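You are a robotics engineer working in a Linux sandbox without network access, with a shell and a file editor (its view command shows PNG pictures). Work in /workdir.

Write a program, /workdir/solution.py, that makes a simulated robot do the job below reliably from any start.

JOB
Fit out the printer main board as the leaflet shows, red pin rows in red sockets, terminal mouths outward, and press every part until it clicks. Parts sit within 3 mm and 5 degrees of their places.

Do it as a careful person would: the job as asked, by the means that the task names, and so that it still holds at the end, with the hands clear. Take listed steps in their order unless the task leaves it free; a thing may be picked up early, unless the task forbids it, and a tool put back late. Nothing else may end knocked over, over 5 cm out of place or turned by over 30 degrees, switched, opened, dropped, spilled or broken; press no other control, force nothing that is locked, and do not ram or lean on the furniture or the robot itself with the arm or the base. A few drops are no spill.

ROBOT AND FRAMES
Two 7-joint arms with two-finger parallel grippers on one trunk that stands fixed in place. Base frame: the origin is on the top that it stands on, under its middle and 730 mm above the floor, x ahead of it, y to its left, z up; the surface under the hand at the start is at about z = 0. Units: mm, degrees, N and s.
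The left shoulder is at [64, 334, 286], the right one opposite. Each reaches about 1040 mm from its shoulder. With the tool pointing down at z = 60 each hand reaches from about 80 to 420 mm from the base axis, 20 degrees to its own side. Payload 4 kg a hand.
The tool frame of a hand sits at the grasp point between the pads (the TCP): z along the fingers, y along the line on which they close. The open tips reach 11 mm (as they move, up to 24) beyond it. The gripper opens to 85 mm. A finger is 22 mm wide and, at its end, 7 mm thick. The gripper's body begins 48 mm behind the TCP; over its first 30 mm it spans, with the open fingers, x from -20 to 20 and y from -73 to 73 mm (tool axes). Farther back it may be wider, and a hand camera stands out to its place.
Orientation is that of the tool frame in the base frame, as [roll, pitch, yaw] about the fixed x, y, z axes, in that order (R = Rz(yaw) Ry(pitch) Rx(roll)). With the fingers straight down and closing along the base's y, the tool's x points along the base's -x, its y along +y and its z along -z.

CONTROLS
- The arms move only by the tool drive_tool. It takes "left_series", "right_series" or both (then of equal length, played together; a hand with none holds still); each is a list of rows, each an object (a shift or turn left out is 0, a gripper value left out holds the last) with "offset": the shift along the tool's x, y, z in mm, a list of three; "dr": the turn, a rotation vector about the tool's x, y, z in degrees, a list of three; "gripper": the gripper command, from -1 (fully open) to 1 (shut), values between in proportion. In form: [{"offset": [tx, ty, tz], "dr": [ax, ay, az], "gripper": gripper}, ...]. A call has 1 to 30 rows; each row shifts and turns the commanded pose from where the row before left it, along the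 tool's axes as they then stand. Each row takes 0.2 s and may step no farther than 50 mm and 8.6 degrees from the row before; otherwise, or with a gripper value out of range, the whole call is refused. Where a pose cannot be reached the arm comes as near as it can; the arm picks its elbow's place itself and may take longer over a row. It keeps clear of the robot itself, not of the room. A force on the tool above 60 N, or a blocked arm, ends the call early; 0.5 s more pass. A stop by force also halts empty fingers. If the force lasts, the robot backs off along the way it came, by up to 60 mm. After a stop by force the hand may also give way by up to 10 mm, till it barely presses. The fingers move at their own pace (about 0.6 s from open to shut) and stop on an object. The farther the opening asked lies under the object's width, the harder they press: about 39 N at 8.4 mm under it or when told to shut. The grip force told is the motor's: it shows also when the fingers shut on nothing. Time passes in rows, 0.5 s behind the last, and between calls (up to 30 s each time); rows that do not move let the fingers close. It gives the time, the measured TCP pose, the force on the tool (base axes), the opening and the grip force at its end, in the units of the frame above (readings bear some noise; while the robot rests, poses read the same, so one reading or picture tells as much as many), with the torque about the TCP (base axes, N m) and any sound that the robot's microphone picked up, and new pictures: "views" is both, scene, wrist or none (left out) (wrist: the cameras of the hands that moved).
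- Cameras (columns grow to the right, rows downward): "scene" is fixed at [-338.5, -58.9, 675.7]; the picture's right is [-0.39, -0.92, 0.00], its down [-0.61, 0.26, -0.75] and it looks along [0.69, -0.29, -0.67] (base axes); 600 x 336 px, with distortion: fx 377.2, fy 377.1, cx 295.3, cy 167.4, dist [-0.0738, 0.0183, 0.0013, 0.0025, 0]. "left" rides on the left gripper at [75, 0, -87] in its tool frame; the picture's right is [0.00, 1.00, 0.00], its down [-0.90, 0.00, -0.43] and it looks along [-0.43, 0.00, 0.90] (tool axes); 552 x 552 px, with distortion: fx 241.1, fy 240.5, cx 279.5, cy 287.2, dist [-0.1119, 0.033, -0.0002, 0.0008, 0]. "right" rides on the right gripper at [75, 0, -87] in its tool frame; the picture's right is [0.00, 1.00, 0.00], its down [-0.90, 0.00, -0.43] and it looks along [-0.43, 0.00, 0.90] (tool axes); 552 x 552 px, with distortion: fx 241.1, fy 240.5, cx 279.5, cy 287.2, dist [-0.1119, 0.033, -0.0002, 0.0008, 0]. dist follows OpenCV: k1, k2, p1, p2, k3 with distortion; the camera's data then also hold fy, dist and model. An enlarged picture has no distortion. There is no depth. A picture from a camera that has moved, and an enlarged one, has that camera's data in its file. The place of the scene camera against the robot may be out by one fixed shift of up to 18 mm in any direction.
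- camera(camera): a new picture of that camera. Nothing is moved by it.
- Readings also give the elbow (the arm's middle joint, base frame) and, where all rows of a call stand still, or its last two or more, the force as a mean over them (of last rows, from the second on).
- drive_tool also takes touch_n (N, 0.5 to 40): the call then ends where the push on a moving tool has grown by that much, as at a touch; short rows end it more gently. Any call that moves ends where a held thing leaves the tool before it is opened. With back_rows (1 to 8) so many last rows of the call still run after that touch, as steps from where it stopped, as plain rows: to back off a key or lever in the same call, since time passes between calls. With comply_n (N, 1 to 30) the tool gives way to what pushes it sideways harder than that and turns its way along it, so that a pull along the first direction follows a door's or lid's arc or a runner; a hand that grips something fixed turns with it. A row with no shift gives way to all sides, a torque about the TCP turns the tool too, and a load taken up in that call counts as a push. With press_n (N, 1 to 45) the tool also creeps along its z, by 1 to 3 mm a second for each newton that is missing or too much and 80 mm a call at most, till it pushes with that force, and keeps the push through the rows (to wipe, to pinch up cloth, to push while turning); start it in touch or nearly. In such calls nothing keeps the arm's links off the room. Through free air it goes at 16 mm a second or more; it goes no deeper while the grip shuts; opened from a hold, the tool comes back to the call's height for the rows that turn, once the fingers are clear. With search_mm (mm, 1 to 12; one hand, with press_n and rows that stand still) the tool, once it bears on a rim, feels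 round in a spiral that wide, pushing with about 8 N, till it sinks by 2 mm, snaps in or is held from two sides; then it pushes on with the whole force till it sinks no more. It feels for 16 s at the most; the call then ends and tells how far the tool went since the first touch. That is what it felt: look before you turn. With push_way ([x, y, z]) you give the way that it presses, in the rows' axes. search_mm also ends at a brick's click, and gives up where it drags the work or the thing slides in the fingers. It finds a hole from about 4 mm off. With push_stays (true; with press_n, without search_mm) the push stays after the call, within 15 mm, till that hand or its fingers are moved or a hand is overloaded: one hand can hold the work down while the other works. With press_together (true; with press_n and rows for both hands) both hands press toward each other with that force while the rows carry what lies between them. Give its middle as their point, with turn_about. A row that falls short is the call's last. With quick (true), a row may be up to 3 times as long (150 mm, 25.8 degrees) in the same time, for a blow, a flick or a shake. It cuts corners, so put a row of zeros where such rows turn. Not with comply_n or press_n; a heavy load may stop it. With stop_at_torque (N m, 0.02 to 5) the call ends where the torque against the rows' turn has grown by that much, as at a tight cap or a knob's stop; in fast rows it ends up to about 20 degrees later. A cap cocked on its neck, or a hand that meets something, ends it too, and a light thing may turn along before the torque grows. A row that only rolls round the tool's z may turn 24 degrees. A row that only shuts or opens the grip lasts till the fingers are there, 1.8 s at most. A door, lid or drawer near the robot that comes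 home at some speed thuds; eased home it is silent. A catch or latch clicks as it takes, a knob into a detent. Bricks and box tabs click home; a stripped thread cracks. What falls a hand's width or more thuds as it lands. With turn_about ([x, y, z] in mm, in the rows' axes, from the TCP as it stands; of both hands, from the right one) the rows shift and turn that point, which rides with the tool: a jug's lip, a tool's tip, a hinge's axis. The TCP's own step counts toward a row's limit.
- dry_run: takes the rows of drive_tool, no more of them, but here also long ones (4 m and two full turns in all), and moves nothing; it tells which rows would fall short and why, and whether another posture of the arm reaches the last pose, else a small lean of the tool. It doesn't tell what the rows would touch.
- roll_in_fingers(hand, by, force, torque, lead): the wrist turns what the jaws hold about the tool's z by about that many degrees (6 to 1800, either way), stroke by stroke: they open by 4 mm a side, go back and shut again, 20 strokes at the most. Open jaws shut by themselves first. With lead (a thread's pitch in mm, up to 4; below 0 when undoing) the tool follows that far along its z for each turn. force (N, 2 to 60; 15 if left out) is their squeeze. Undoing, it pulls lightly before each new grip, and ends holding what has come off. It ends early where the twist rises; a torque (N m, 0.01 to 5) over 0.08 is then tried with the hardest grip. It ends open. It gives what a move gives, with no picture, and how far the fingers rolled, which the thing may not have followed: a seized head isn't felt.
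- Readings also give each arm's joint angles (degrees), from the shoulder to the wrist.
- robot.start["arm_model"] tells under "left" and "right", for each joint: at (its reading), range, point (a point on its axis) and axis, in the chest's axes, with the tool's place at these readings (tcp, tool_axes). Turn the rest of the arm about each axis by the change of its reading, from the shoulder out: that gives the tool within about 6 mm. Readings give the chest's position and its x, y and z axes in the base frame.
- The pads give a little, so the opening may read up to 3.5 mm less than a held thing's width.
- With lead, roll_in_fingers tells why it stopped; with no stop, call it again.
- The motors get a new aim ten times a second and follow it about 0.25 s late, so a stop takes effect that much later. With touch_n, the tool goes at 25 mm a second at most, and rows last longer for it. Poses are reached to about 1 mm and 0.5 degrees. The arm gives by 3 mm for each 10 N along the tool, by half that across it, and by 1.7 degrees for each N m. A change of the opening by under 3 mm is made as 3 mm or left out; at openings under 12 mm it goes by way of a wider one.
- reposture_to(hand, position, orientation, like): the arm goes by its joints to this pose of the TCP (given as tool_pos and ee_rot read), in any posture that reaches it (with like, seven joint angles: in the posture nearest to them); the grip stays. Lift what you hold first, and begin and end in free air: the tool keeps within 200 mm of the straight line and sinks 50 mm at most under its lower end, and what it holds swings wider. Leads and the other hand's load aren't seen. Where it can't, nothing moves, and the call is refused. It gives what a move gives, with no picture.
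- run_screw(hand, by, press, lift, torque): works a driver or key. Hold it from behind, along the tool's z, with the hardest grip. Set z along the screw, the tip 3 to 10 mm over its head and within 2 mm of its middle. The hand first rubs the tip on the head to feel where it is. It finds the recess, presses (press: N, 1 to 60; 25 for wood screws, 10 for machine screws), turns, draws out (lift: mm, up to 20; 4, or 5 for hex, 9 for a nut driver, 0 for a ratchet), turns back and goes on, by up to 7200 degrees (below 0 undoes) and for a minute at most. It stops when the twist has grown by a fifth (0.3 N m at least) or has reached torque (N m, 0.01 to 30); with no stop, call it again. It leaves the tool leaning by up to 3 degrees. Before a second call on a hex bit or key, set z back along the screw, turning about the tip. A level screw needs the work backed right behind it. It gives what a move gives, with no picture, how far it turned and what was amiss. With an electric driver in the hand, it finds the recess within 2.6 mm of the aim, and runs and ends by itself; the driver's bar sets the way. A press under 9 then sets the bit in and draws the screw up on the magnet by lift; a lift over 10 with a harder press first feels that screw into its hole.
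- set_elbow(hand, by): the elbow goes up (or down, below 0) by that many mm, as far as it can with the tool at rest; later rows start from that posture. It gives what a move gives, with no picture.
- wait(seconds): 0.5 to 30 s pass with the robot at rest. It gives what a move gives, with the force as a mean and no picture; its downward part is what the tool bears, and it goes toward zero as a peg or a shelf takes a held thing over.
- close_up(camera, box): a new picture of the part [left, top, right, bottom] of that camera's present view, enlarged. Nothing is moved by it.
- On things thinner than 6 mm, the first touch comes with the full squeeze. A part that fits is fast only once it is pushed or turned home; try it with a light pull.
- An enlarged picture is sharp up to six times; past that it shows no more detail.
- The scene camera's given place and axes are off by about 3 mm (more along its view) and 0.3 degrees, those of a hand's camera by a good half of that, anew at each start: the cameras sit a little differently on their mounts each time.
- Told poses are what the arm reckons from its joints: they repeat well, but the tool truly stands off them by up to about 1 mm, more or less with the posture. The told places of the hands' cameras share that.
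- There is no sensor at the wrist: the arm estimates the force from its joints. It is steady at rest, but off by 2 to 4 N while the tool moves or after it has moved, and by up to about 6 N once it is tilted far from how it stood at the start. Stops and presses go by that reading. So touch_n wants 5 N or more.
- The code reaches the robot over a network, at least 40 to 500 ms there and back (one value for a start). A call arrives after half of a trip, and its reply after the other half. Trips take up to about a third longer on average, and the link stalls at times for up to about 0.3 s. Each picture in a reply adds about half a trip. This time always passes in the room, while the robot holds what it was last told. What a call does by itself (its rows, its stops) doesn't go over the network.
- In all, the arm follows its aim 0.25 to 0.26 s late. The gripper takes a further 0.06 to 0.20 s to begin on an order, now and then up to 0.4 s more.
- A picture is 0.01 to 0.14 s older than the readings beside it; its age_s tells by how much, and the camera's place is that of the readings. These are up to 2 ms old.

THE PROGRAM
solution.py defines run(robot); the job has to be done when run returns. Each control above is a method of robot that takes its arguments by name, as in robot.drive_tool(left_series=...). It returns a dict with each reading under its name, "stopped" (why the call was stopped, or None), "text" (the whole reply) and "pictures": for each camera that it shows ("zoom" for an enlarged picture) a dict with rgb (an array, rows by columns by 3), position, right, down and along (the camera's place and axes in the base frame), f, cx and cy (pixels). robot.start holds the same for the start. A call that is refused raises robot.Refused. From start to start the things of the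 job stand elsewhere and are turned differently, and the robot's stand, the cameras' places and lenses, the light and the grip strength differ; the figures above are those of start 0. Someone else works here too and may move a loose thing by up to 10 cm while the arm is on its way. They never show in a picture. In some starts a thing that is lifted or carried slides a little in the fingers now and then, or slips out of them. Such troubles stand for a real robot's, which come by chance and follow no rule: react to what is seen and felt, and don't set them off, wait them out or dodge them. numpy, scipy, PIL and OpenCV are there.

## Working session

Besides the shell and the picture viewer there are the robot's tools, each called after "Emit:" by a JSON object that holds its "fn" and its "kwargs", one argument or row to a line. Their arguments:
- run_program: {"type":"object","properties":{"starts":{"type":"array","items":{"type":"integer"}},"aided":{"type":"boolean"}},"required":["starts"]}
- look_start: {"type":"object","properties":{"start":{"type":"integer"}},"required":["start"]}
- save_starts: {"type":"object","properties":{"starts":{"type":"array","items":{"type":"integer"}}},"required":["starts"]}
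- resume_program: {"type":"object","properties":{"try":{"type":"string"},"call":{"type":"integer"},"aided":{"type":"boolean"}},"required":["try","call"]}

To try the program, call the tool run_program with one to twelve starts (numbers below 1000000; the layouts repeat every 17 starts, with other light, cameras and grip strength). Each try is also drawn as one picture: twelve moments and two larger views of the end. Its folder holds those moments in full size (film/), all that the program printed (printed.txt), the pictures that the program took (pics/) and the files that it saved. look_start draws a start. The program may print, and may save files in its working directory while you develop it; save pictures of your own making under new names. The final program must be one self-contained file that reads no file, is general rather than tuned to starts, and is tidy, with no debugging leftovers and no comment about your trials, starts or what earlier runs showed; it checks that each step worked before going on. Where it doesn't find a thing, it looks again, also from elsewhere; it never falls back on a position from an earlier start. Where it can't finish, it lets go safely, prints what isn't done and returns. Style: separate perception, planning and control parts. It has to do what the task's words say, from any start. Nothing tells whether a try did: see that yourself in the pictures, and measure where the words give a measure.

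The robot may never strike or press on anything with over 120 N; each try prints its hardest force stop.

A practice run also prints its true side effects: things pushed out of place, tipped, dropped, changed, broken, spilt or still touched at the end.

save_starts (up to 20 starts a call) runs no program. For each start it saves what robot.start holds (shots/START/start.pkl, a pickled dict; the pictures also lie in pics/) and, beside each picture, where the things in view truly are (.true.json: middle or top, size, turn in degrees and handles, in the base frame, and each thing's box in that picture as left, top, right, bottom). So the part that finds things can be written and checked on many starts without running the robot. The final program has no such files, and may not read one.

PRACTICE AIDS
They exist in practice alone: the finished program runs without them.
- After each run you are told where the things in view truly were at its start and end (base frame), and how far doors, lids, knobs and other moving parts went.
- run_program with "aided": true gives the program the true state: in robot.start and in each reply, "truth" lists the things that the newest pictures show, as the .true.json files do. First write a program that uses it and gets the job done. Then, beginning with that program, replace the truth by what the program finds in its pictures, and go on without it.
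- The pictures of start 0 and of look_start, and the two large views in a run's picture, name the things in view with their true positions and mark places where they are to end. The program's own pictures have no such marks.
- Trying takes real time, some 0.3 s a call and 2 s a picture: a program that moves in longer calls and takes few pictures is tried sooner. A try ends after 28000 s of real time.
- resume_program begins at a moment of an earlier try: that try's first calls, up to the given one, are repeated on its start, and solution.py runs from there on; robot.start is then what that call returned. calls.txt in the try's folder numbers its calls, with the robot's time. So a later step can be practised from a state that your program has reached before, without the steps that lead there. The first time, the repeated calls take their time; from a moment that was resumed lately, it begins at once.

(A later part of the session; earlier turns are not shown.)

```bash
cd /workdir && cat src/80_handler.py src/90_job.py
```

```text
# ======================================================================
# Control: handling one part
# ======================================================================

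PUSH_IN_GRIP, PUSH_WITH_TIPS = 46.0, 50.0
NUDGES = ((0, 0), (0, 0), (-0.9, 0), (0.9, 0), (0, -0.9), (0, 0.9))     # across the seat, for one try after another
# how far things are commonly off: in mm along three axes, and by how many degrees they are tipped and turned
ON_BENCH, IN_FINGERS = (2, 2, 0.6, 1, 4), (0.6, 1.2, 0.5, 1, 1)
IN_SEAT, IN_STAND_SLOT, FIXED = (0.3, 0.3, 5, 2, 1), (1, 1, 0.2, 1, 1), (3, 3, 0.2, 0.05, 1)


class Handler:
    """Carries out transfers, and checks each of their steps."""

    def __init__(self, crew):
        self.crew, self.world, self.link = crew, crew.world, crew.link

    def carry_out(self, transfer, regrip):
        """Carry out a transfer. If asked, a part that has slid in the fingers is left to be taken anew."""
        arm, passed = transfer.arm, [transfer.pick.posture]
        self.come_to(transfer)
        try:
            self.take(transfer)
            for q in transfer.way:
                arm.swing(q)
                passed.append(q)
            if transfer.seat:
                self.insert(transfer, regrip)
            else:
                self.set_down(transfer)
        except Setback as setback:
            arm.withdraw()
            if arm.held:
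                self.put_back(transfer, passed)
            raise Setback(str(setback), *setback.astray, transfer.part)

    def sight(self, thing, T, view, axes, sway, steps=None):
        others = self.world.solids(thing, self.world.the(WORK_BOARD))
        others = others[others.distances(apply(T, thing.kind.shape.middle))[0] < thing.kind.shape.radius + 60]
        return track(thing.kind, T, view, axes, sway, others, steps)

    def confirm(self, thing, view):
        """Refresh the pose of a thing that lies still."""
        sway, steps = ON_BENCH, None
        if thing.kind is STAND or self.world.stand_of(thing):
            sway, steps = FIXED if thing.kind is STAND else IN_STAND_SLOT, list(itertools.product((-2.5, 0, 2.5), (-2.5, 0, 2.5), [0]))
        seen = self.sight(thing, thing.pose, view, np.eye(3), sway, steps)
        if not seen.as_expected:
            raise Setback(f"the {thing.kind.name} is not where it was", thing)
        self.world.put(thing, seen.pose)

    def look_at(self, arm, thing):
        self.confirm(thing, self.crew.picture(arm, thing.middle, thing.kind.shape.radius + 14))

    def measure_hold(self, arm, view):
        """Refresh the pose in which the fingers hold their part; tells whether it has slid."""
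        seen = self.sight(arm.held, view.tool @ arm.grasp, view, view.tool[:3, [2, 0, 1]], IN_FINGERS)
        if not (arm.has_hold and seen.as_expected):
            raise Setback(f"the {arm.held.kind.name} is not in the fingers as it should be")
        arm.hold, arm.held.pose = inverse(view.tool) @ seen.pose, seen.pose
        step = step_between(arm.grasp, arm.hold, arm.held.kind.shape.middle)
        slid = np.linalg.norm(step[:3]) > 1.8 or angle_between(arm.grasp, arm.hold) > 5
        if slid:
            arm.grasp = arm.hold
        return slid

    def check_room(self, transfer, tool):
        """Hand and arm have to fit in at the put also if the part has slid in the fingers."""
        arm = transfer.arm
        q, obstacles = arm.reach.follow(arm.posture, tool), self.crew.obstacles(arm, transfer.part)
        if (q is None or arm.reach.slack(q[None], obstacles)[0] < -TRAVEL_MARGIN
                or transfer.grip.hand(False).at(tool).clearances(obstacles).min() < -1.2):
            raise Setback(f"there is no room to put the {transfer.part.kind.name} as it is held")

    def come_to(self, transfer):
        """Bring the hand above the part, opened just enough, and see that the part is still there."""
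        arm, opening = transfer.arm, transfer.grip.opening
        if arm.opening > opening + 3:
            arm.set_opening(opening)
        self.crew.travel(arm, transfer.pick.posture)
        if abs(arm.opening - opening) > 1:
            arm.set_opening(opening)
        self.look_at(arm, transfer.part)

    def take(self, transfer):
        arm, part, grip = transfer.arm, transfer.part, transfer.grip
        tool = part.pose @ grip.tool
        arm.approach(transfer.pick, tool)
        if distance_between(arm.pose, tool) > 3:
            raise Setback(f"something is in the way to the {part.kind.name}")
        arm.set_opening(0)
        if not arm.has_hold or arm.opening > grip.width + 2.5 or grip.square and arm.opening < grip.width - 4.5:
            arm.set_opening(grip.opening)
            raise Setback(f"the fingers did not close on the {part.kind.name}")
        arm.held, arm.grasp = part, grip.squeezed(inverse(arm.pose) @ part.pose, part.kind.shape.middle)
        arm.hold = arm.grasp
        if not arm.withdraw():
            raise Setback(f"the {part.kind.name} did not come up with the fingers")

    def let_go(self, arm):
        """Open the fingers, wide of all of the part if there is room for that, and take them up."""
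        part, arm.held = arm.held, None
        part.pose = arm.pose @ arm.hold
        narrow = arm.opening + 2 * SIDE_GAP + 1
        wide = max(2 * np.abs(part.kind.solid.at(arm.hold).corners()[:, 1]).max() + 2 * SIDE_GAP, narrow)
        roomy = wide < narrow + 10 and finger_boxes(narrow, wide).at(arm.pose).clearances(self.world.obstacles(part)).min() > 0.5
        arm.set_opening(wide if roomy else narrow)
        arm.withdraw()

    def lower(self, arm, stop, tool):
        """Bring the held part down toward a tool pose until it bears on something, and leave it there."""
        if arm.approach(stop, tool, 6):
            arm.slide(moved(arm.aim, -14 * Z), 1, touch_n=TOUCH)
        self.let_go(arm)

    def put_back(self, transfer, passed):
        """After a setback, take the part back the way it came, unless the fingers have lost it."""
        arm = transfer.arm
        arm.set_opening(0)
        if arm.has_hold:
            with contextlib.suppress(Setback):
                for q in reversed(passed):
                    if np.abs(q - arm.posture).max() > np.radians(3):
                        arm.swing(q)
                self.lower(arm, transfer.pick, transfer.pick.tool)
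        if arm.held:
            self.leave(arm)

    def leave(self, arm):
        """Leave whatever the fingers hold on what lies below them."""
        arm.set_opening(0)
        if arm.has_hold:
            depth = arm.body().at(arm.aim).corners()[:, 2].min()
            arm.stop = Stop(moved(arm.aim, -depth * Z), Z, depth, arm.posture, 0)
            arm.slide(moved(arm.aim, -(depth + 8) * Z), 3, touch_n=TOUCH)
        self.let_go(arm)

    def set_down(self, transfer):
        arm, part, tool = transfer.arm, transfer.part, transfer.put.tool
        if transfer.grip.square:
            part.pose = arm.pose @ arm.hold
            if self.measure_hold(arm, self.crew.picture(arm, part.middle, part.kind.shape.radius + 12)):
                tool = transfer.goal @ inverse(arm.hold)
                self.check_room(transfer, tool)
        self.lower(arm, transfer.put, tool)
        part.pose = self.world.fallen(part.kind, part.pose)
        self.look_at(arm, part)

    def picture_at_seat(self, arm, place, part, carrier):
        return self.crew.picture(arm, place, max(part.kind.shape.radius + 20, min(carrier.kind.shape.radius, 55)))

    def line_up(self, transfer, place, regrip):
        """See the held part and its carrier in one picture; gives the tool pose that has the part at a place on it."""
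        arm, part, carrier = transfer.arm, transfer.part, transfer.carrier
        part.pose = arm.pose @ arm.hold
        view = self.picture_at_seat(arm, (part.middle + apply(carrier.pose, place[:3, 3])) / 2, part, carrier)
        if self.measure_hold(arm, view) and regrip:
            raise Setback(f"the {part.kind.name} has slid in the fingers")
        self.confirm(carrier, view)
        tool = carrier.pose @ place @ inverse(arm.hold)
        self.check_room(transfer, tool)
        return tool

    def enter(self, transfer, place, regrip):
        """Bring the held part down into its seat, and push it home if the grip can do that.

        A part that has gone in some way is never pulled back, since it would lift its carrier.
        """
        arm, seat, way, snaps = transfer.arm, transfer.seat, transfer.put.way, self.link.snaps

        def height():
            return (inverse(transfer.carrier.pose @ place) @ arm.pose @ arm.hold)[2, 3]

        def is_in():
            return self.link.snaps > snaps or height() < max(0.62 * seat.depth, min(touched, seat.depth) - 1.5)

        for tries, nudge in enumerate(NUDGES):
            tool = self.line_up(transfer, place @ shift(*nudge), regrip)
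            if arm.approach(transfer.put, tool, seat.depth + 12):
                arm.slide(moved(tool, -7 * way), 1, touch_n=TOUCH)
            touched = height()
            if not is_in() and touched < seat.depth + 2.5:
                arm.push(-way, min(seat.entry + 3 * tries, PUSH_IN_GRIP), 3)
            if seat in STEPS and self.link.snaps == snaps and is_in() and arm.has_hold:
                arm.push(-way, PUSH_IN_GRIP, height() + 2.5)
            if not arm.has_hold:
                raise Setback(f"the {seat.kind.name} has slipped out of the fingers")
            if is_in():
                return
            arm.withdraw()
        raise Setback(f"the {seat.kind.name} does not go into its seat")

    def insert(self, transfer, regrip):
        """Put the held part into its seat or a stand, and see that it is all the way in."""
        arm, part, carrier = transfer.arm, transfer.part, transfer.carrier
        place, snaps = inverse(carrier.pose) @ transfer.goal, self.link.snaps
        self.enter(transfer, place, regrip)
        self.let_go(arm)
        if transfer.seat in STEPS:
            self.drive_home(transfer.seat, part, place, snaps, arm)
        elif self.inspect(arm, part, carrier, place) < 3:
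            part.pose = carrier.pose @ place
        else:
            raise Setback(f"the {part.kind.name} is not down in its stand")

    def drive_home(self, seat, part, place, snaps, arm=None):
        """See that a part which stands in its seat has snapped home, or else press it with the finger tips.

        An arm that has just let go of it can see it from where it is.
        """
        carrier, points = self.world.the(seat.carrier), part.kind.press_points * 2
        arm = arm or self.press(part, points[0], seat.depth)
        for point in (*points, None):
            height = self.inspect(arm, part, carrier, place)
            if abs(height) < (3 if self.link.snaps > snaps else 1 if point is None else 0):
                return self.world.note_home(seat, part, place)
            if point is None or not -3 < height < seat.depth + 2:
                raise Setback(f"the {part.kind.name} is not home in its seat", part)
            arm = self.press(part, point, height)

    def inspect(self, arm, part, carrier, place):
        """How far above home a part is that stands free in its seat."""
        view = self.picture_at_seat(arm, apply(carrier.pose @ place, part.kind.shape.middle), part, carrier)
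        self.confirm(carrier, view)
        home = carrier.pose @ place
        seen = self.sight(part, home, view, home[:3, :3], IN_SEAT, [height * Z for height in (0, 2.5, 5)])
        if not seen.as_expected:
            raise Setback(f"the {part.kind.name} did not stay in its seat", part)
        part.pose = seen.pose
        return (inverse(home) @ part.pose)[2, 3]

    def press(self, part, point, height):
        """Press a part home with the tips of the shut fingers; gives the arm that did."""
        found = Planner(self.crew, None).press_stop(part, point)
        if not found:
            raise Setback(f"there is no room to press the {part.kind.name}")
        arm, stop = found
        self.crew.travel(arm, stop.posture)
        arm.set_opening(0)
        if arm.approach(stop, stop.tool, 6):
            arm.slide(moved(stop.tool, -8 * stop.way), 1, touch_n=TOUCH)
            arm.push(-stop.way, PUSH_WITH_TIPS, height + 3)
        arm.withdraw()
        arm.set_opening(40)
        return arm


# ======================================================================
# Control: the job
# ======================================================================

MOST_TRANSFERS, MOST_SETBACKS = 16, 8       # for one seat


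class Fitter:
    """Goes through the leaflet's steps, and makes up for setbacks."""

    def __init__(self, robot):
        self.world = World()
        self.crew = Crew(robot, self.world)
        self.scout, self.handler = Scout(self.crew), Handler(self.crew)

    def is_filled(self, seat):
        return any(thing.seat is seat for thing in self.world.things)

    def fill(self, seat):
        """Bring a part into a seat, by as many transfers as that takes."""
        failures, setbacks, presses, snaps = [], 0, 0, self.crew.link.snaps
        for _ in range(MOST_TRANSFERS):
            transfer = None
            try:
                self.scout.provide(seat.kind)
                home, begun = (self.world.standing_in(seat, highest) for highest in (2.5, seat.depth))
                if home and self.crew.link.snaps > snaps:
                    self.world.note_home(seat, *home)
                elif begun and presses < 2:
                    presses += 1
                    self.handler.drive_home(seat, *begun, snaps)
                else:
                    transfer = Planner(self.crew, seat, failures).next_transfer()
                    if not transfer:
                        raise Setback(f"there is no way to take the {seat.kind.name}", *self.world.loose(seat.kind))
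                    self.handler.carry_out(transfer, regrip=setbacks < 3)
            except Setback as setback:
                print(f"Setback: {setback}.")
                self.scout.note_astray(setback.astray)
                failures, setbacks = failures + [transfer] * bool(transfer), setbacks + 1
            if self.is_filled(seat) or setbacks == MOST_SETBACKS:
                return

    def survey(self):
        for arm in self.crew.arms.values():
            self.crew.rise(arm)
        for aside in ((0, 0), (-20, 20), (-30, -10)):
            try:
                self.scout.begin(aside)
                return True
            except Setback as setback:
                print(f"Setback: {setback}.")
        return False

    def fit_out(self):
        """Fill the seats in the leaflet's order, as far as that can be done."""
        for seat in STEPS if self.survey() else ():
            self.fill(seat)
            if not self.is_filled(seat):
                return

    def finish(self):
        """Let go of anything that is still held, take the hands away and say what isn't done."""
        for arm in self.crew.arms.values():
            if arm.held:
                self.handler.leave(arm)
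            with contextlib.suppress(Setback):
                self.crew.park(arm)
        left_out = [seat.kind.name for seat in STEPS if not self.is_filled(seat)]
        print(f"Not fitted: {', '.join(left_out)}." if left_out else "All parts are fitted.")


def run(robot):
    fitter = Fitter(robot)
    try:
        fitter.fit_out()
    finally:
        fitter.finish()
```

```bash
cd /workdir && cat src/60_arm.py src/65_crew.py src/10_robot.py
```

```text
# ======================================================================
# Control: one arm
# ======================================================================

GUARD = 9.0             # newtons that end a move which should touch nothing
TOUCH = 6.0             # newtons that tell a touch


class Setback(Exception):
    """A step did not go as planned; some things may have gone astray in it."""

    def __init__(self, message, *astray):
        super().__init__(message)
        self.astray = astray


class Arm:
    """Moves one hand and keeps track of what it was told."""

    def __init__(self, link, name):
        self.link, self.name = link, name
        start = link.robot.start
        self.reach = Reach(Kinematics(start["arm_model"][name], np.array(start["chest position"])))
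        self.lens = start["pictures"][name]
        self.mount_error = np.eye(4)
        self.offsets = [np.zeros(3)]            # of the tool as its pictures tell it, from the tool as it reads
        self.aim = self.pose
        self.stop = None                        # the stop at which the hand is down among things
        self.held = None                        # the part in the fingers
        self.grasp = self.hold = None           # its pose in the tool frame: as it was taken, and as it was last seen

    def body(self):
        """The hand with what it holds, in the tool frame."""
        boxes = hand_boxes(self.opening)
        return boxes + self.held.kind.solid.at(self.hold) if self.held else boxes

    def read(self, key):
        return self.link.readings[f"{self.name}_{key}"]

    @property
    def pose(self):
        R = Rotation.from_euler("xyz", self.read("ee_rot"), degrees=True).as_matrix()
        return frame(R, self.read("tool_pos") + self.offset)

    @property
    def offset(self):
        return np.mean(self.offsets[-8:], axis=0)

    @property
    def posture(self):
        return np.radians(self.read("joint angles"))

    @property
    def opening(self):
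        return float(self.read("finger_gap"))

    @property
    def has_hold(self):
        """Whether something keeps the fingers apart, once they have been shut."""
        return self.opening > 1.5

    @property
    def force(self):
        return np.array(self.read("contact_force"), float)

    def drive(self, rows, **options):
        return self.link.call("drive_tool", **{f"{self.name}_series": rows}, **options)["stopped"]

    def slide(self, T, step=20.0, **options):
        """Take the tool straight to a pose; gives the reason if it was stopped on the way."""
        count = int(np.ceil(max(distance_between(self.aim, T) / step, angle_between(self.aim, T) / 6, 1)))
        poses = [blend(self.aim, T, i / count) for i in range(count + 1)]
        changes = [inverse(a) @ b for a, b in zip(poses, poses[1:])]
        rows = [{"offset": D[:3, 3].tolist(), "dr": Rotation.from_matrix(D[:3, :3]).as_rotvec(degrees=True).tolist()}
                for D in changes]
        for first in range(0, count, 30):
            stopped = self.drive(rows[first:first + 30], **options)
            if stopped:
                line = (T - self.aim)[:3, 3]
                on_line = blend(self.aim, T, np.clip((self.pose - self.aim)[:3, 3] @ line / max(line @ line, 1), 0, 1))
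                self.aim = on_line if "touch_n" in options and distance_between(on_line, self.pose) < 3 else self.pose
                return stopped
        self.aim = T
        return None

    def approach(self, stop, tool, short=0.0):
        """From a stop's posture, go down to a tool pose near the stop's own, or short of it; tells whether all was free."""
        self.stop = stop
        heights = (stop.height, short) if short < stop.height else (short,)
        return not any(self.slide(moved(tool, height * stop.way), 4, touch_n=GUARD) for height in heights)

    def withdraw(self):
        """If the hand is down at a stop, take it straight back up; tells whether it got there in one go."""
        stop, self.stop = self.stop, None
        if stop is None:
            return True
        above = moved(self.aim, max(stop.height + (stop.tool - self.aim)[:3, 3] @ stop.way, 0) * stop.way)
        if self.slide(above, 8):
            self.slide(above, 8)
            return False
        return True

    def push(self, way, limit, room):
        """Push along a way until something snaps in or slips, the force reaches a limit or the room is used up.

        The arm bends aside under load, which the aim makes up for. It eases off in the end.
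        """
        start, calm, snaps, opening = self.pose, self.force, self.link.snaps, self.opening
        across = np.eye(3) - np.outer(way, way)
        for _ in range(20):
            force, gone = -self.force @ way, (self.pose - start)[:3, 3]
            slipped = np.linalg.norm(across @ gone) > 3 or abs(self.opening - opening) > 1.5
            if self.link.snaps > snaps or slipped or force > limit or gone @ way > room:
                break
            if self.slide(moved(self.aim, np.clip((limit + 3 - force) / 3, 1.5, 5) * way + 0.25 * across @ (self.force - calm)), 2):
                break
        self.slide(frame(self.aim[:3, :3], self.pose[:3, 3]), 3)

    def swing(self, q, halvings=3):
        """Go to a posture by the joints; where the robot refuses that in one go, by halves."""
        T = self.reach.kin.forward(q)[2][0]
        orientation = Rotation.from_matrix(T[:3, :3]).as_euler("xyz", degrees=True)
        try:
            reply = self.link.call("reposture_to", hand=self.name, position=(T[:3, 3] - self.offset).tolist(),
                                   orientation=orientation.tolist(), like=np.degrees(q).tolist())
        except self.link.robot.Refused:
            reply = None
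        if reply is None and halvings:
            for goal in ((self.posture + q) / 2, q):
                self.swing(goal, halvings - 1)
            return
        stopped = reply["stopped"] if reply else self.slide(T)
        self.aim = T
        if stopped or distance_between(self.pose, T) > 5:
            self.aim = self.pose
            raise Setback(f"the {self.name} arm did not get to where it should")

    def set_opening(self, opening):
        self.drive([{"gripper": float(np.clip(1 - 2 * opening / FULL_OPENING, -1, 1))}])

    def look(self, point, radius):
        """An enlarged picture of what lies within a radius of a point."""
        lens = self.lens
        p = apply(inverse(self.pose @ CAMERA_MOUNT @ self.mount_error), point)
        if p[2] < 20:
            raise Setback("the place is behind the camera")
        span = p[:2] / p[2] + np.array([[-1, -1], [1, 1], [-1, 1], [1, -1]]) * radius / p[2]
        r2 = np.minimum(np.sum(span ** 2, axis=1, keepdims=True), 2.5)
        pixels = span * (1 + lens["dist"][0] * r2 + lens["dist"][1] * r2 ** 2) * lens["f"] + (lens["cx"], lens["cy"])
        size = lens["rgb"].shape[0]
        half = np.clip(np.ptp(pixels, axis=0).max() / 2, size / 12, size / 2)
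        middle = np.clip((pixels.min(axis=0) + pixels.max(axis=0)) / 2, half, size - half)
        box = np.round(np.concatenate([middle - half, middle + half])).astype(int).tolist()
        picture = self.link.call("close_up", camera=self.name, box=box)["pictures"]["zoom"]
        view = View(picture["rgb"], picture["f"], picture["cx"], picture["cy"],
                    camera_pose(picture), self.mount_error, self.opening)
        before = self.offset
        self.offsets.append(view.tool[:3, 3] - self.read("tool_pos"))
        self.aim = moved(self.aim, self.offset - before)
        return view


class Link:
    """The connection to the robot, with its newest readings and a count of the snaps that it has heard."""

    def __init__(self, robot):
        self.robot = robot
        self.readings = dict(robot.start)
        self.snaps = 0

    def call(self, control, **arguments):
        reply = getattr(self.robot, control)(**arguments)
        self.readings.update(reply)
        heard = " ".join(line for line in reply["text"].splitlines() if line.startswith("heard"))
        self.snaps += heard.count("snap") + heard.count("click")
        return reply


# ======================================================================
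# Control: the two arms together
# ======================================================================

class Crew:
    """One arm works at a time, while the other one waits out of the way."""

    def __init__(self, robot, world):
        self.link, self.world = Link(robot), world
        self.arms = {name: Arm(self.link, name) for name in HANDS}
        self.parked = {name: arm.reach.postures(PARKED[name], world.room)[0][0] for name, arm in self.arms.items()}

    def other(self, arm):
        return self.arms[HANDS[1 - HANDS.index(arm.name)]]

    def obstacles(self, arm, *without):
        """What an arm has to keep clear of once the other one is parked."""
        other = self.other(arm)
        return self.world.obstacles(*without) + other.reach.body(self.parked[other.name])

    def is_parked(self, arm):
        return np.abs(arm.posture - self.parked[arm.name]).max() < np.radians(8)

    def park(self, arm):
        if not self.is_parked(arm):
            self.move(arm, self.parked[arm.name])

    def rise(self, arm):
        """From its start, take a hand over the leaflet, away from the wall and up above the things on the bench."""
        x, y, z = arm.aim[:3, 3]
        share = 190 / max(BENCH[:3, 1] @ (x, y, 0), 190)
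        for place in ((x, y, max(z, LEAFLET_CLEAR_AT)), (x * share, y * share, max(z, SURVEY_HEIGHT))):
            if np.linalg.norm(place - arm.aim[:3, 3]) > 1:
                arm.slide(frame(arm.aim[:3, :3], place), 30)

    def move(self, arm, posture):
        other = self.other(arm)
        obstacles = self.world.obstacles(arm.held) + self.world.unexplored + other.reach.body(other.posture)
        way = arm.reach.path(arm.posture, posture, obstacles, arm.body())
        if way is None:
            ends = arm.posture, self.parked[arm.name], posture
            legs = [arm.reach.path(a, b, obstacles, arm.body()) for a, b in zip(ends, ends[1:])]
            if not all(legs):
                raise Setback(f"no free way for the {arm.name} arm")
            way = legs[0] + legs[1]
        for q in way:
            arm.swing(q)

    def travel(self, arm, posture):
        self.park(self.other(arm))
        self.move(arm, posture)

    def picture(self, arm, place, radius):
        """A picture of a place from where an arm stands."""
        view, other = arm.look(place, radius), self.other(arm)
        view.arms = view.fingers + arm.reach.limbs(arm.posture) + other.reach.body(other.posture)
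        return view

    def look(self, place, radius, distance, earlier=(), arms=None, slant=25):
        """A picture of a place from a viewpoint that adds to the earlier ones."""
        options = []
        for arm in arms or self.arms.values():
            found = viewpoints(arm.reach, arm.posture, place, min(radius / 3, 12), distance,
                               self.obstacles(arm), self.world.unexplored, arm.body(), earlier, slant)
            options += [(cost + 2 * (not self.is_parked(self.other(arm))), arm, q) for cost, q in found[:3]]
        for _, arm, posture in sorted(options, key=lambda option: option[0]):
            try:
                self.travel(arm, posture)
            except Setback:
                continue
            return self.picture(arm, place, radius)
        raise Setback("no viewpoint on the place")


# ======================================================================
# What is known beforehand: the robot and its cell
# ======================================================================

HANDS = ("left", "right")
FULL_OPENING = 85.0
PAD_HALF_WIDTH, PAD_LENGTH, PAD_THICKNESS = 11.0, 37.5, 7.5
CAMERA_MOUNT = frame(np.array([[0, 1, 0], [-0.9026, 0, -0.4305], [-0.4305, 0, 0.9026]]).T, (75, 0, -87.4))
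BENCH = frame(turn(Z, -45))        # x runs along the wall behind the bench, y toward it
WALL_CLEAR_TO = 415.0              # the whiteboard's tray stands out to here
LEAFLET_CLEAR_AT = 295.0           # open fingers pass over the leaflet's top here
SURVEY_HEIGHT = 335.0              # the hands are well above anything on the bench here
PARKED = {"left": frame(pointing_down(225), (250, 150, 350)), "right": frame(pointing_down(135), (260, -660, 340))}


def on_bench(u, v, z):
    return apply(BENCH, np.stack(np.broadcast_arrays(u, v, z), axis=-1))


def tip_reach(opening):
    """How far the finger tips lie beyond the TCP; the fingers swing on an arc."""
    return np.sqrt(57.15 ** 2 - (opening / 2 - 4.9) ** 2) - 32.5


def both_sides(spans):
    return spans + [(x0, x1, -y0, -y1, z0, z1) for x0, x1, y0, y1, z0, z1 in spans]


def pad_boxes(narrow, wide=None):
    """The space the pads sweep between two openings, in the tool frame."""
    wide = narrow if wide is None else wide
    tip = max(tip_reach(narrow), tip_reach(wide))
    return Boxes.spanning(both_sides([(-PAD_HALF_WIDTH, PAD_HALF_WIDTH, narrow / 2, wide / 2 + PAD_THICKNESS,
                                       tip_reach(wide) - PAD_LENGTH, tip)]))


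def finger_boxes(narrow, wide=None):
    wide = narrow if wide is None else wide
    tip, inner, outer = tip_reach(narrow), narrow / 2, wide / 2
    return pad_boxes(narrow, wide) + Boxes.spanning(both_sides([
        (-7.5, 7.5, inner + 7, outer + 13.5, tip - 40, tip - 6.5),
        (-14.5, 14.5, inner, outer + 20, tip - 62, tip_reach(wide) - 36),
        (-14.5, 14.5, inner, outer + 33, tip - 62, tip_reach(wide) - 43)]))


HAND_BODY = Boxes.spanning([
    (-20, 20, -56, 56, -75, -37), (-20, 20, -73, 73, -100, -50),
    (-38, 38, -27, 27, -260, -98), (-27, 27, -38, 38, -260, -98),
    (-56, -30, -14, 14, -123, -81), (63, 100, -15, 15, -118, -80),
    (30, 80, -46, 46, -172, -105)]).grown(4)
HAND_BALLS = np.array([(0, 0, -235, 45), (20, 0, -160, 68), (0, 0, -85, 75), (82, 0, -98, 28), (0, 0, -15, 50)], float)


def hand_boxes(narrow, wide=None):
    return finger_boxes(narrow, wide) + HAND_BODY


def cell_boxes():
    """The wall, the shelf on it with its brace, the next bench and the trunk."""
    wall = Boxes.spanning([(-1500, 1500, WALL_CLEAR_TO, 900, -100, 1500), (-1500, -295, 80, 900, 735, 1500),
                           (-1500, -335, 140, 900, 600, 735), (-1500, -335, -320, 900, -100, 350)]).at(BENCH)
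    pole = Boxes.spanning([(-24, 24, -24, 24, 0, 660), (-70, 90, -90, 90, 620, 800)])
    trunk = (Boxes.column(0, 0, 50, 0, 80) + Boxes.spanning([(-100, 80, -32, 32, 76, 112)])
             + pole.at(frame(turn(Y, -14), (0, 0, 100))))
    return wall + trunk.grown(5)
```

```bash
cd /workdir && cat src/27_find.py src/30_world.py src/70_scout.py
```

```text
class Sighting:
    """A thing of a kind at a fitted pose, judged by its colours and its edges."""

    def __init__(self, kind, fit, evidence, blockers=Boxes()):
        self.kind, self.pose, self.support = kind, fit.pose, fit.support
        scores, shares = np.array([e.verdict(fit.pose, blockers) for e in evidence]).T
        self.score = scores.sum()
        self.match = float(np.mean(shares[np.isfinite(shares)])) if np.isfinite(shares).any() else 0.0
        self.merit = max(self.score, 1) * fit.support ** 1.5
        self.clear = True           # whether it stands out from its twins

    @property
    def credible(self):
        return self.match > 0.6 and self.support > 0.38

    @property
    def sure(self):
        return self.match > 0.65 and self.support > 0.56

    @property
    def as_expected(self):
        """Less proof is needed for a thing that is where it should be."""
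        return self.support > 0.18 and self.match > 0.2 and self.match + self.support > 0.68


def recognise(kind, views, place, others=Boxes()):
    """The best sighting of a kind of thing near a place; other things are neither it nor see-through."""
    shape = kind.shape
    evidence = [Evidence(view, shape, place, others.grown(0.5)) for view in views]
    reaches = (min(shape.radius / 5, 5), min(shape.radius / 7, 3), 1.5, 1, 0.6, 0.4)

    def sighted(T):
        return Sighting(kind, Fit(shape, T, views, reaches, others), evidence)

    def best_of(poses, *earlier):
        return max([*map(sighted, poses), *earlier], key=lambda sighting: sighting.merit)

    best = best_of(rough_poses(kind, evidence, place))
    if best.match > 0.55 and not best.sure:
        best = best_of(resting_poses(kind, evidence, place), best)
    for degrees in (25, 15):
        if best.match > 0.55 and best.support > 0.25 and not best.sure:
            middle = apply(best.pose, shape.middle)
            best = best_of([nudged(best.pose, np.append(np.zeros(3), np.radians(degrees) * axis), middle)
                            for axis in spread_directions(10)], best)
    for twin in kind.twins:
        pair = sorted([best, sighted(best.pose @ twin)], key=lambda sighting: -sighting.merit)
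        if np.allclose(twin[:3, 2], Z):
            pair.sort(key=lambda sighting: -sighting.score)
            pair[0].clear = pair[0].score - pair[1].score > 20
        best = pair[0]
    return best


def track(kind, T, view, axes, sway, others, steps=None):
    """A thing as one view shows it near the pose T, from which it may have slid and turned in a plane.

    The plane's normal is the last of the axes. The sway is how far the thing is commonly off along each of them, by
    how many degrees it tips out of the plane, and by how many it turns in it. The more it is to have moved, the
    more proof that takes. A thing that cannot slide about is looked for only at some steps along the axes.
    """
    shape, middle = kind.shape, apply(T, kind.shape.middle)
    evidence = Evidence(view, shape, middle)

    def sighted(start, millimetres, degrees):
        both = np.kron(np.eye(2), axes)
        prior = T, both @ weight_of(millimetres, (sway[3], sway[3], degrees)) @ both.T
        return Sighting(kind, Fit(shape, start, [view], (2.2, 1.3, 0.7, 0.4), others, prior), [evidence], others)

    def searched(degrees, spins):
        slides = np.array(list(itertools.product(*[np.linspace(-1, 1, 13)] * 2, spins)))
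        R = Rotation.from_rotvec(np.outer(slides[:, 2] * min(9 / shape.radius, 0.6), axes[:, 2])).as_matrix()
        places = middle + 9 * slides[:, :2] @ axes[:, :2].T
        scores = scored([evidence], [evidence.blurred(0.9)], R @ T[:3, :3], places)
        i = np.argmax(scores - 0.1 * np.abs(scores.max()) * np.sum(slides ** 2, axis=1))
        return sighted(frame(R[i]) @ moved(T, places[i] @ R[i] - middle), (4, 4, sway[2]), degrees)

    if steps is not None:
        return max((sighted(moved(T, axes @ step), sway[:3], sway[4]) for step in steps),
                   key=lambda sighting: sighting.support * sighting.match)
    near = sighted(T, sway[:3], sway[4])
    still = np.linalg.norm(apply(near.pose, shape.middle) - middle) < 1.2
    if still and near.sure:
        return near
    doubt = 1.5 if still else 1.0
    options = [(near, 1), (searched(sway[4], [0]), doubt), (searched(20, np.linspace(-1, 1, 11)), 1.4 * doubt)]
    return max((option for option in options if option[0] is near or option[0].credible),
               key=lambda option: option[0].merit / option[1])[0]


def find_shifted(kind, T, views, riders):
    """A large flat thing, with some boxes that ride on it, which has slid and turned a little from the pose T."""
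    shape, grid = kind.shape, np.array(list(itertools.product(np.linspace(-1, 1, 13), repeat=3)))
    evidence = [Evidence(view, shape, apply(T, shape.middle)) for view in views]
    for reach, degrees in ((36, 24), (7, 5)):
        R, places = turns(2, np.radians(degrees * grid[:, 2])) @ T[:3, :3], apply(T, shape.middle) + reach * grid * (1, 1, 0)
        i = np.argmax(scored(evidence, [e.blurred(reach / 7) for e in evidence], R, places))
        T = frame(R[i], places[i] - R[i] @ shape.middle)
    return Sighting(kind, Fit(shape, T, views, (3, 2, 1, 0.6, 0.4), riders.at(T)), evidence, riders.at(T))


def lined_up(shape, T, view, reach, others=Boxes()):
    """The pose T, shifted across a view to where the shape's colours fit best."""
    middle = apply(T, shape.middle)
    evidence = Evidence(view, shape, middle, others)
    steps = np.linspace(-reach, reach, 21)
    shifts = np.array(list(itertools.product(steps, steps))) @ aligning(Z, middle - view.eye)[:, :2].T
    scores = evidence.scores(evidence.blurred(reach / 8), np.tile(T[:3, :3], (len(shifts), 1, 1)), middle + shifts)
    return moved(T, shifts[np.argmax(scores)])


def calibrate(views, T):
    """From views of the main board by one hand, that camera's mount error and the board's pose."""
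    shape, error = BOARD.shape, np.eye(4)
    for reach in (8, 3):
        fits = [Fit(shape, lined_up(shape, T, view, reach), [view], (3, 2, 1, 0.6, 0.4),
                    prior=(T, weight_of(5, (1, 1, 2)))) for view in views]
        error = mount_error(shape, views, fits)
        for view in views:
            view.correct(error)
        joint = Fit(shape, T, views, (3, 1.5, 0.8, 0.4))
        T = joint.pose
    return error, joint


# ======================================================================
# Perception: the bench as a whole
# ======================================================================

def find_work_board(views):
    """The pose whose outline follows the work board's wooden rim best, and the share of it that does."""
    length, width, height = WORK_BOARD_SIZE
    u, v = np.meshgrid(np.arange(-80, 800.0), np.arange(-300, 330.0))
    total, count = np.zeros(u.shape, np.float32), np.zeros(u.shape, np.float32)
    for view in views:
        red, green, blue = np.moveaxis(view.smooth, -1, 0)
        warmth = (red - blue) / (red + green + blue + 0.1)
        warmth = np.maximum(warmth, np.median(warmth[green > 0.5]) - 0.01)
        rim = np.minimum(cv2.morphologyEx(warmth, cv2.MORPH_TOPHAT, np.ones((11, 11))) / 0.04, 1)
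        values, shown = view.sample(rim, on_bench(u, v, height - 1))
        shown &= ~view.sample(view.covered(view.arms), on_bench(u, v, height))[0]
        total, count = total + values * shown, count + shown
    rim = total / np.maximum(count, 1)
    along, across = np.linspace(-0.5, 0.5, 60) * length, np.linspace(-0.5, 0.5, 40) * width
    outline = np.array([(x, side * width / 2) for x in along for side in (-1, 1)]
                       + [(side * length / 2, y) for y in across for side in (-1, 1)])
    best = np.array([350, 10, 0.0])
    for blur, reach, degrees in ((2.5, np.arange(-120, 121, 4), np.arange(-20, 20.1, 1)),
                                 (1.2, np.arange(-5, 5.1, 0.5), np.arange(-1, 1.01, 0.1))):
        picture, found = cv2.GaussianBlur(rim, (0, 0), blur), []
        middles = best[:2] + np.array(list(itertools.product(reach, reach)))
        for yaw in best[2] + degrees:
            cells = middles[:, None] + outline @ turn(Z, yaw)[:2, :2].T - (u[0, 0], v[0, 0])
            votes = cv2.remap(picture, cells.astype(np.float32), None, cv2.INTER_LINEAR).mean(axis=1)
            found.append((votes.max(), *middles[votes.argmax()], yaw))
        share, *best = max(found)
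        best = np.array(best)
    return BENCH @ frame(turn(Z, best[2]), (*best[:2], 0)), share


def find_leaflet(views):
    """The middle of the leaflet's foot as a pose, and how well two views agree on it.

    They agree on the sheet's sloping plane, and its two lowest drawings lie evenly about its middle.
    """
    width, height = LEAFLET_SIZE
    slope = turn(X, -LEAFLET_LEAN) @ Z

    def details(blur):
        found = []
        for view in views:
            grey, known = view.smooth.mean(axis=2), ~view.covered(view.arms.grown(3))
            detail = cv2.GaussianBlur(grey, (0, 0), blur) - cv2.GaussianBlur(grey, (0, 0), 3 * blur)
            found.append(np.tanh(detail / 0.03) * known)
        return found

    def agreement(pictures, T, xs, step):
        points = apply(T, xs[:, None, None] * X + np.arange(15, height, step)[:, None] * slope)
        return np.prod([np.multiply(*view.sample(picture, points)) for view, picture in zip(views, pictures)], axis=0)

    best = (150.0, 0.0)
    for blur, step, shifts, degrees in ((4, 12, np.arange(-130, 151, 6), np.arange(-36, 37, 2)),
                                        (1.5, 6, np.arange(-8, 8.1, 1), np.arange(-2, 2.1, 0.25))):
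        pictures, xs = details(blur), np.arange(-260, 261, step)
        best = max(itertools.product(best[0] + shifts, best[1] + degrees),
                   key=lambda at: agreement(pictures, BENCH @ frame(turn(Z, at[1]), (380, at[0], 0)), xs, step).sum())
    T, xs = BENCH @ frame(turn(Z, best[1]), (380, best[0], 0)), np.arange(-450, 451, 2)
    foot_row = agreement(pictures, T, xs, 2)[:, :36].mean(axis=1)
    drawings = np.exp(-((np.abs(xs) - width / 4) / 50) ** 4)
    fits = np.convolve(foot_row, drawings / drawings.sum(), "same")
    return T @ shift(xs[fits.argmax()]), fits.max()


def leaflet_boxes(T):
    width, height = LEAFLET_SIZE
    sheet = Boxes.spanning([(-width / 2 - 12, width / 2 + 12, -3, 40, -10, height + 5)])
    return (sheet.at(frame(turn(X, -LEAFLET_LEAN))) + Boxes.spanning([(-width / 2 - 12, width / 2 + 12, 130, 200, 0, 220)])).at(T)


class Lead:
    """A patch of colour that no known thing accounts for."""

    def __init__(self, colour, place, area, purity):
        self.colour, self.place, self.area = colour, place, area
        self.strength = area * purity


LEAST_AREA = {NAVY: 25, RED: 14, YELLOW: 40, LIME: 50, ORANGE: 50, BLACK: 450}


def find_leads(view, known, colour):
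    """The patches of a colour in a view that lie on the bench and outside the known boxes."""
    like, chroma, leads = likeness(view.smooth, colour), np.ptp(view.smooth, axis=2), []
    if colour == NAVY:
        like = np.maximum(like, likeness(view.smooth, BLUE))
    mask = ((like > 0.6) & ~view.covered(view.arms + known)).astype(np.uint8)
    if colour in (BLACK, LIME):
        mask = cv2.morphologyEx(mask, cv2.MORPH_OPEN, np.ones((5, 5)))
    count, labels, sizes, centres = cv2.connectedComponentsWithStats(mask)
    purity = np.maximum(0.12 - chroma, 0) if colour == BLACK else chroma
    purities = np.bincount(labels.ravel(), purity.ravel() ** 2, count) / np.maximum(sizes[:, cv2.CC_STAT_AREA], 1)
    for pixels, centre, purity in zip(sizes[1:, cv2.CC_STAT_AREA], centres[1:], purities[1:]):
        place = view.on_level(centre, 16)
        area = pixels / view.scale(place) ** 2
        u, v, _ = apply(inverse(BENCH), place)
        if area > LEAST_AREA[colour] and -150 < u < 780 and -330 < v < WALL_CLEAR_TO:
            leads.append(Lead(colour, place, area, purity))
    return leads


def densest_place(red):
    """The middle of the densest group of red patches, which the main board's sockets make."""
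    if not red:
        return None
    places, areas = np.array([lead.place for lead in red]), np.array([lead.area for lead in red])
    near = np.linalg.norm(places[:, None] - places, axis=2) < 65
    group = near[np.argmax(near @ areas)]
    return np.average(places[group], axis=0, weights=areas[group])




# ======================================================================
# Perception: what is known of the bench
# ======================================================================

LOOSE_THINGS_TOP = 36.0


class Thing:
    """A thing of a known kind at a known pose."""

    def __init__(self, kind, pose):
        self.kind, self.pose = kind, pose
        self.seat = None            # the seat that it has been put into

    @property
    def middle(self):
        return apply(self.pose, self.kind.shape.middle)

    @property
    def solid(self):
        return self.kind.solid.at(self.pose)


class World:
    """The things found so far, and the room that is kept clear of for want of a closer look."""

    def __init__(self):
        self.room = cell_boxes() + Boxes.spanning([(-2000, 2000, -2000, 2000, -50, 0)])
        self.unexplored = Boxes.spanning([(-900, 900, -900, 900, 0, 100), (220, 900, -900, 900, 0, SURVEY_HEIGHT - 50)])
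        self.leaflet = Boxes()
        self.things = []

    def all(self, kind):
        return [thing for thing in self.things if thing.kind is kind]

    def the(self, kind):
        return next(iter(self.all(kind)), None)

    def loose(self, *kinds):
        """The parts that are still to be fitted, or those of some kinds."""
        return [thing for thing in self.things if thing.kind in (kinds or KIT) and not thing.seat]

    @contextlib.contextmanager
    def supposing(self, part, pose):
        """For planning ahead: as if a part lay elsewhere."""
        real, part.pose = part.pose, pose
        yield
        part.pose = real

    def stand_of(self, part):
        """The stand that a part stands in, if any."""
        return next((stand for stand in self.all(STAND) if distance_between(stand.pose, part.pose) < 4 and part.pose[2, 2] > 0.9), None)

    def standing_in(self, seat, highest):
        """A loose part that is at its place in a seat and no higher above it than given, with its pose on the carrier."""
        for part, place in itertools.product(self.loose(seat.kind), seat.poses):
            aside, height = misplacement(seat.kind, inverse(self.the(seat.carrier).pose @ place) @ part.pose)
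            if aside < 2.5 and -2.5 < height < highest:
                return part, place
        return None

    def note_home(self, seat, part, place):
        part.pose, part.seat = self.the(seat.carrier).pose @ place, seat

    def missing(self):
        return {kind for kind in KIT if len(self.all(kind)) < KIT.count(kind)}

    def put(self, thing, pose):
        """Note where a thing is; what is seated on it goes along."""
        for rider in self.things:
            if rider.seat and rider.seat.carrier is thing.kind:
                self.put(rider, pose @ inverse(thing.pose) @ rider.pose)
        thing.pose = pose
        if thing not in self.things:
            self.things.append(thing)

    def solids(self, *without):
        return sum((thing.solid for thing in self.things if thing not in without), Boxes())

    def lookalikes(self, colours):
        """The known things, but of the large ones, on which a part may have fallen, only the pieces of some colours."""
        large = [thing for thing in self.things if thing.kind in (BOARD, BRIDGE)]
        return sum((thing.kind.shape.boxes[np.isin(thing.kind.shape.colours, colours)].at(thing.pose) for thing in large),
                   self.solids(self.the(WORK_BOARD), *large))

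    def obstacles(self, *without):
        """All that is solid, with a margin for what is not known exactly."""
        return sum((thing.solid.grown((1.5, 1.5, 0) if thing.kind is WORK_BOARD else 0.8)
                    for thing in self.things if thing not in without), self.room + self.leaflet)

    def level_under(self, points):
        """The height of the bench, or of the work board on it, under each point."""
        local = apply(inverse(self.the(WORK_BOARD).pose), points)
        return WORK_BOARD_SIZE[2] * np.all(np.abs(local[..., :2]) < np.array(WORK_BOARD_SIZE[:2]) / 2, axis=-1)

    def fallen(self, kind, T):
        """The pose in which a part comes to lie that is let go of at the pose T."""
        flat = laid_flat(kind, T)
        corners = kind.shape.boxes.at(flat).corners()
        return moved(flat, (self.level_under(corners.mean(axis=0)) - corners[:, 2].min()) * Z)

    def settled(self, kind, T):
        """A seen pose, laid exactly on one of the kind's sides and on a level of the bench if it nearly is."""
        flat = laid_flat(kind, T)
        if np.radians(angle_between(flat, T)) * kind.shape.radius > 1.6:
            return T
        lowest = kind.shape.boxes.at(flat).corners()[:, 2].min()
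        level = min((0, WORK_BOARD_SIZE[2]), key=lambda z: abs(z - lowest))
        return moved(flat, (level - lowest) * Z) if abs(level - lowest) < 3 else flat


def misplacement(kind, T):
    """For a part at the pose T in its seat's frame: how far its lower corners are beside their places, and its height."""
    corners = np.array(list(itertools.product((-1, 1), (-1, 1), [0]))) * kind.shape.high
    return np.linalg.norm((apply(T, corners) - corners)[:, :2], axis=1).max(), T[2, 3]


def laid_flat(kind, T):
    """A pose, tipped about the thing's middle onto the nearest of its sides."""
    middle = apply(T, kind.shape.middle)
    up = max((T[:3, :3] @ rest for rest in kind.rests), key=lambda way: way[2])
    return shift(*middle) @ frame(aligning(up, Z)) @ shift(*-middle) @ T


# ======================================================================
# Control: looking for things
# ======================================================================

BENCH_PLACES = [on_bench(u, v, 15) for v, way in ((120, 1), (-110, -1)) for u in range(110, 700, 170)[::way]]


class Scout:
    """Takes the cameras round and keeps the world up to date."""

    def __init__(self, crew):
        self.crew, self.world = crew, crew.world
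        self.astray = []            # things that are not where they were last seen

    def from_station(self, hand, station, targets, radius):
        arm = self.crew.arms[hand]
        T = frame(pointing_down(225), on_bench(*station, SURVEY_HEIGHT + 10))
        postures, _ = arm.reach.postures(T, self.crew.obstacles(arm) + self.world.unexplored, arm.posture)
        if not len(postures):
            raise Setback("there is no posture for a view from above")
        self.crew.travel(arm, postures[0])
        return [self.crew.picture(arm, on_bench(*target), radius) for target in targets]

    def overview(self, aside):
        """Pictures of the whole bench from above, in which the leaflet and the work board are found."""
        views = self.from_station("right", aside + (540, -10), [(540, -40, 10), (330, -40, 10)], 220)
        pair = [self.from_station("left", aside + station, [(380, 220, 100)], 290)[0] for station in ((360, 100), (250, 70))]
        views += self.from_station("left", aside + (190, -10), [(150, -40, 10), (380, -40, 10)], 220)
        if not self.world.the(WORK_BOARD):
            leaflet, agreement = find_leaflet(pair)
            work_board, share = find_work_board(views)
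            if agreement < 0.3 or share < 0.2:
                raise Setback("the leaflet or the work board does not show")
            self.world.leaflet = leaflet_boxes(leaflet)
            self.world.things += [Thing(WORK_BOARD, work_board)] + [Thing(STAND, work_board @ shift(*at)) for at in STAND_PLACES]
        return views

    def leads(self, views, colour, closely=False):
        """Patches of a colour that nothing known accounts for; those on top of the large things count only if asked."""
        things = (self.world.lookalikes([colour, GREEN] if colour == LIME else [colour]) if closely
                  else self.world.solids(self.world.the(WORK_BOARD)))
        return [lead for view in views for lead in find_leads(view, cell_boxes() + self.world.leaflet + things.grown(3), colour)]

    def calibrate(self, arm, place):
        """Find the main board near a place, and from it how the arm's camera sits on its mount."""
        views, board, arm.mount_error = [], self.world.the(BOARD), np.eye(4)
        for distance, slant in ((220, 25), (260, 35), (190, 40), (220, 10), (200, 30), (240, 20)):
            views.append(self.crew.look(place, 95, distance, views, [arm], slant))
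            if len(views) >= 4:
                error, fit = calibrate(views, (board or recognise(BOARD, views, place)).pose)
                if fit.support > 0.28:
                    arm.mount_error = error
                    self.world.put(board or Thing(BOARD, fit.pose), self.world.settled(BOARD, fit.pose))
                    return
        raise Setback("the main board is not where it seemed to be")

    def begin(self, aside):
        """Get to know the bench and both cameras, and find the parts; the first views are taken aside by so much."""
        views = self.overview(np.array(aside))
        place = densest_place(self.leads(views, RED))
        if place is None:
            raise Setback("the main board does not show")
        self.world.unexplored = Boxes.spanning([(-900, 900, -900, 900, 0, 75)])
        self.calibrate(self.crew.arms["left"], place)
        self.world.unexplored = Boxes.spanning([(-900, 900, -900, 900, 0, LOOSE_THINGS_TOP)])
        self.calibrate(self.crew.arms["right"], self.world.the(BOARD).middle - 10 * Z)
        self.follow_leads(views)

    def examine(self, place, kinds, closely=False):
        """Look at a place from several sides, and note the part of one of these kinds that is there, if any."""
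        views, large = [], BRIDGE in kinds
        others = (self.world.lookalikes([mark for kind in kinds for mark in kind.marks]) if closely
                  else self.world.solids(self.world.the(WORK_BOARD)))
        while len(views) < 4:
            try:
                views.append(self.crew.look(place, 105 if large else 38, 220 if large else 165, views))
            except Setback:
                break
            if len(views) < 2:
                continue
            best = max((recognise(kind, views, place, others) for kind in kinds), key=lambda sighting: sighting.merit)
            if best.credible and (len(views) == 4 or best.clear and (best.sure or len(views) == 3)):
                self.world.put(Thing(best.kind, best.pose), self.world.settled(best.kind, best.pose))
                return True
            if best.match < 0.45 or best.support < 0.07 * len(views):
                break
            place = apply(best.pose, best.kind.shape.middle)
        return False

    def follow_leads(self, views, closely=False, in_vain=()):
        """Examine what shows in some views until no part is missing; gives the leads that came to nothing."""
        def kinds_for(lead):
            return [kind for kind in CUES[lead.colour]
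                    if kind in self.world.missing() and (kind is BRIDGE) == (lead.colour == ORANGE and lead.area > 900)]

        in_vain, most = list(in_vain), len(in_vain) + 3 * len(views)
        while self.world.missing() and len(in_vain) < most:
            tries = {colour: sum(old.colour == colour for old in in_vain) for colour in CUES if self.world.missing() & set(CUES[colour])}
            leads = (lead for colour in sorted(tries, key=tries.get)
                     for lead in sorted(self.leads(views, colour, closely), key=lambda lead: -lead.strength)
                     if kinds_for(lead) and all(old.colour != colour or np.linalg.norm(old.place - lead.place) > 12 for old in in_vain))
            lead = next(leads, None)
            if lead is None:
                break
            if not self.examine(lead.place, kinds_for(lead), closely):
                in_vain.append(lead)
        return in_vain

    def search(self, kind, places, slant):
        """Look over one place after another until no part of a kind is missing."""
        in_vain = []
        for place in places:
            if kind in self.world.missing():
                with contextlib.suppress(Setback):
                    in_vain = self.follow_leads([self.crew.look(place, 160, 280, slant=slant)], True, in_vain)

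    def find_part(self, part):
        """Look for a part where it went astray, and around there."""
        place = np.append(part.middle[:2], min(part.middle[2], 30))
        self.search(part.kind, [place], 10)
        if part.kind in self.world.missing():
            self.examine(place, [part.kind], True)
        self.search(part.kind, sorted(BENCH_PLACES, key=lambda other: np.linalg.norm(other - place))[:4], 15)

    def find_board(self):
        """Find the main board anew, with all that is fitted on it."""
        board, views = self.world.the(BOARD), []
        for distance in (230, 270, 210):
            views.append(self.crew.look(board.middle, 130, distance, views))
        riders = sum((thing.solid for thing in self.world.things if thing.seat), Boxes())
        seen = find_shifted(BOARD, board.pose, views, riders.at(inverse(board.pose)))
        if not seen.as_expected:
            seen = recognise(BOARD, views, board.middle)
        if not seen.as_expected:
            raise Setback("the main board does not show", board)
        self.world.put(board, self.world.settled(BOARD, seen.pose))

    def note_astray(self, things):
        for thing in dict.fromkeys(things):
            if thing in self.world.loose():
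                self.world.things.remove(thing)
            self.astray.append(thing)

    def provide(self, kind):
        """Find again what has gone astray, and see that a loose part of a kind is known."""
        while self.astray:
            thing = self.astray.pop(0)
            if thing not in self.world.things:
                self.find_part(thing)
            elif thing.kind is not STAND:
                self.find_board()
        for slant in (10, 35):
            if not self.world.loose(kind):
                self.search(kind, BENCH_PLACES, slant)
        if not self.world.loose(kind):
            raise Setback(f"no {kind.name} shows")
```

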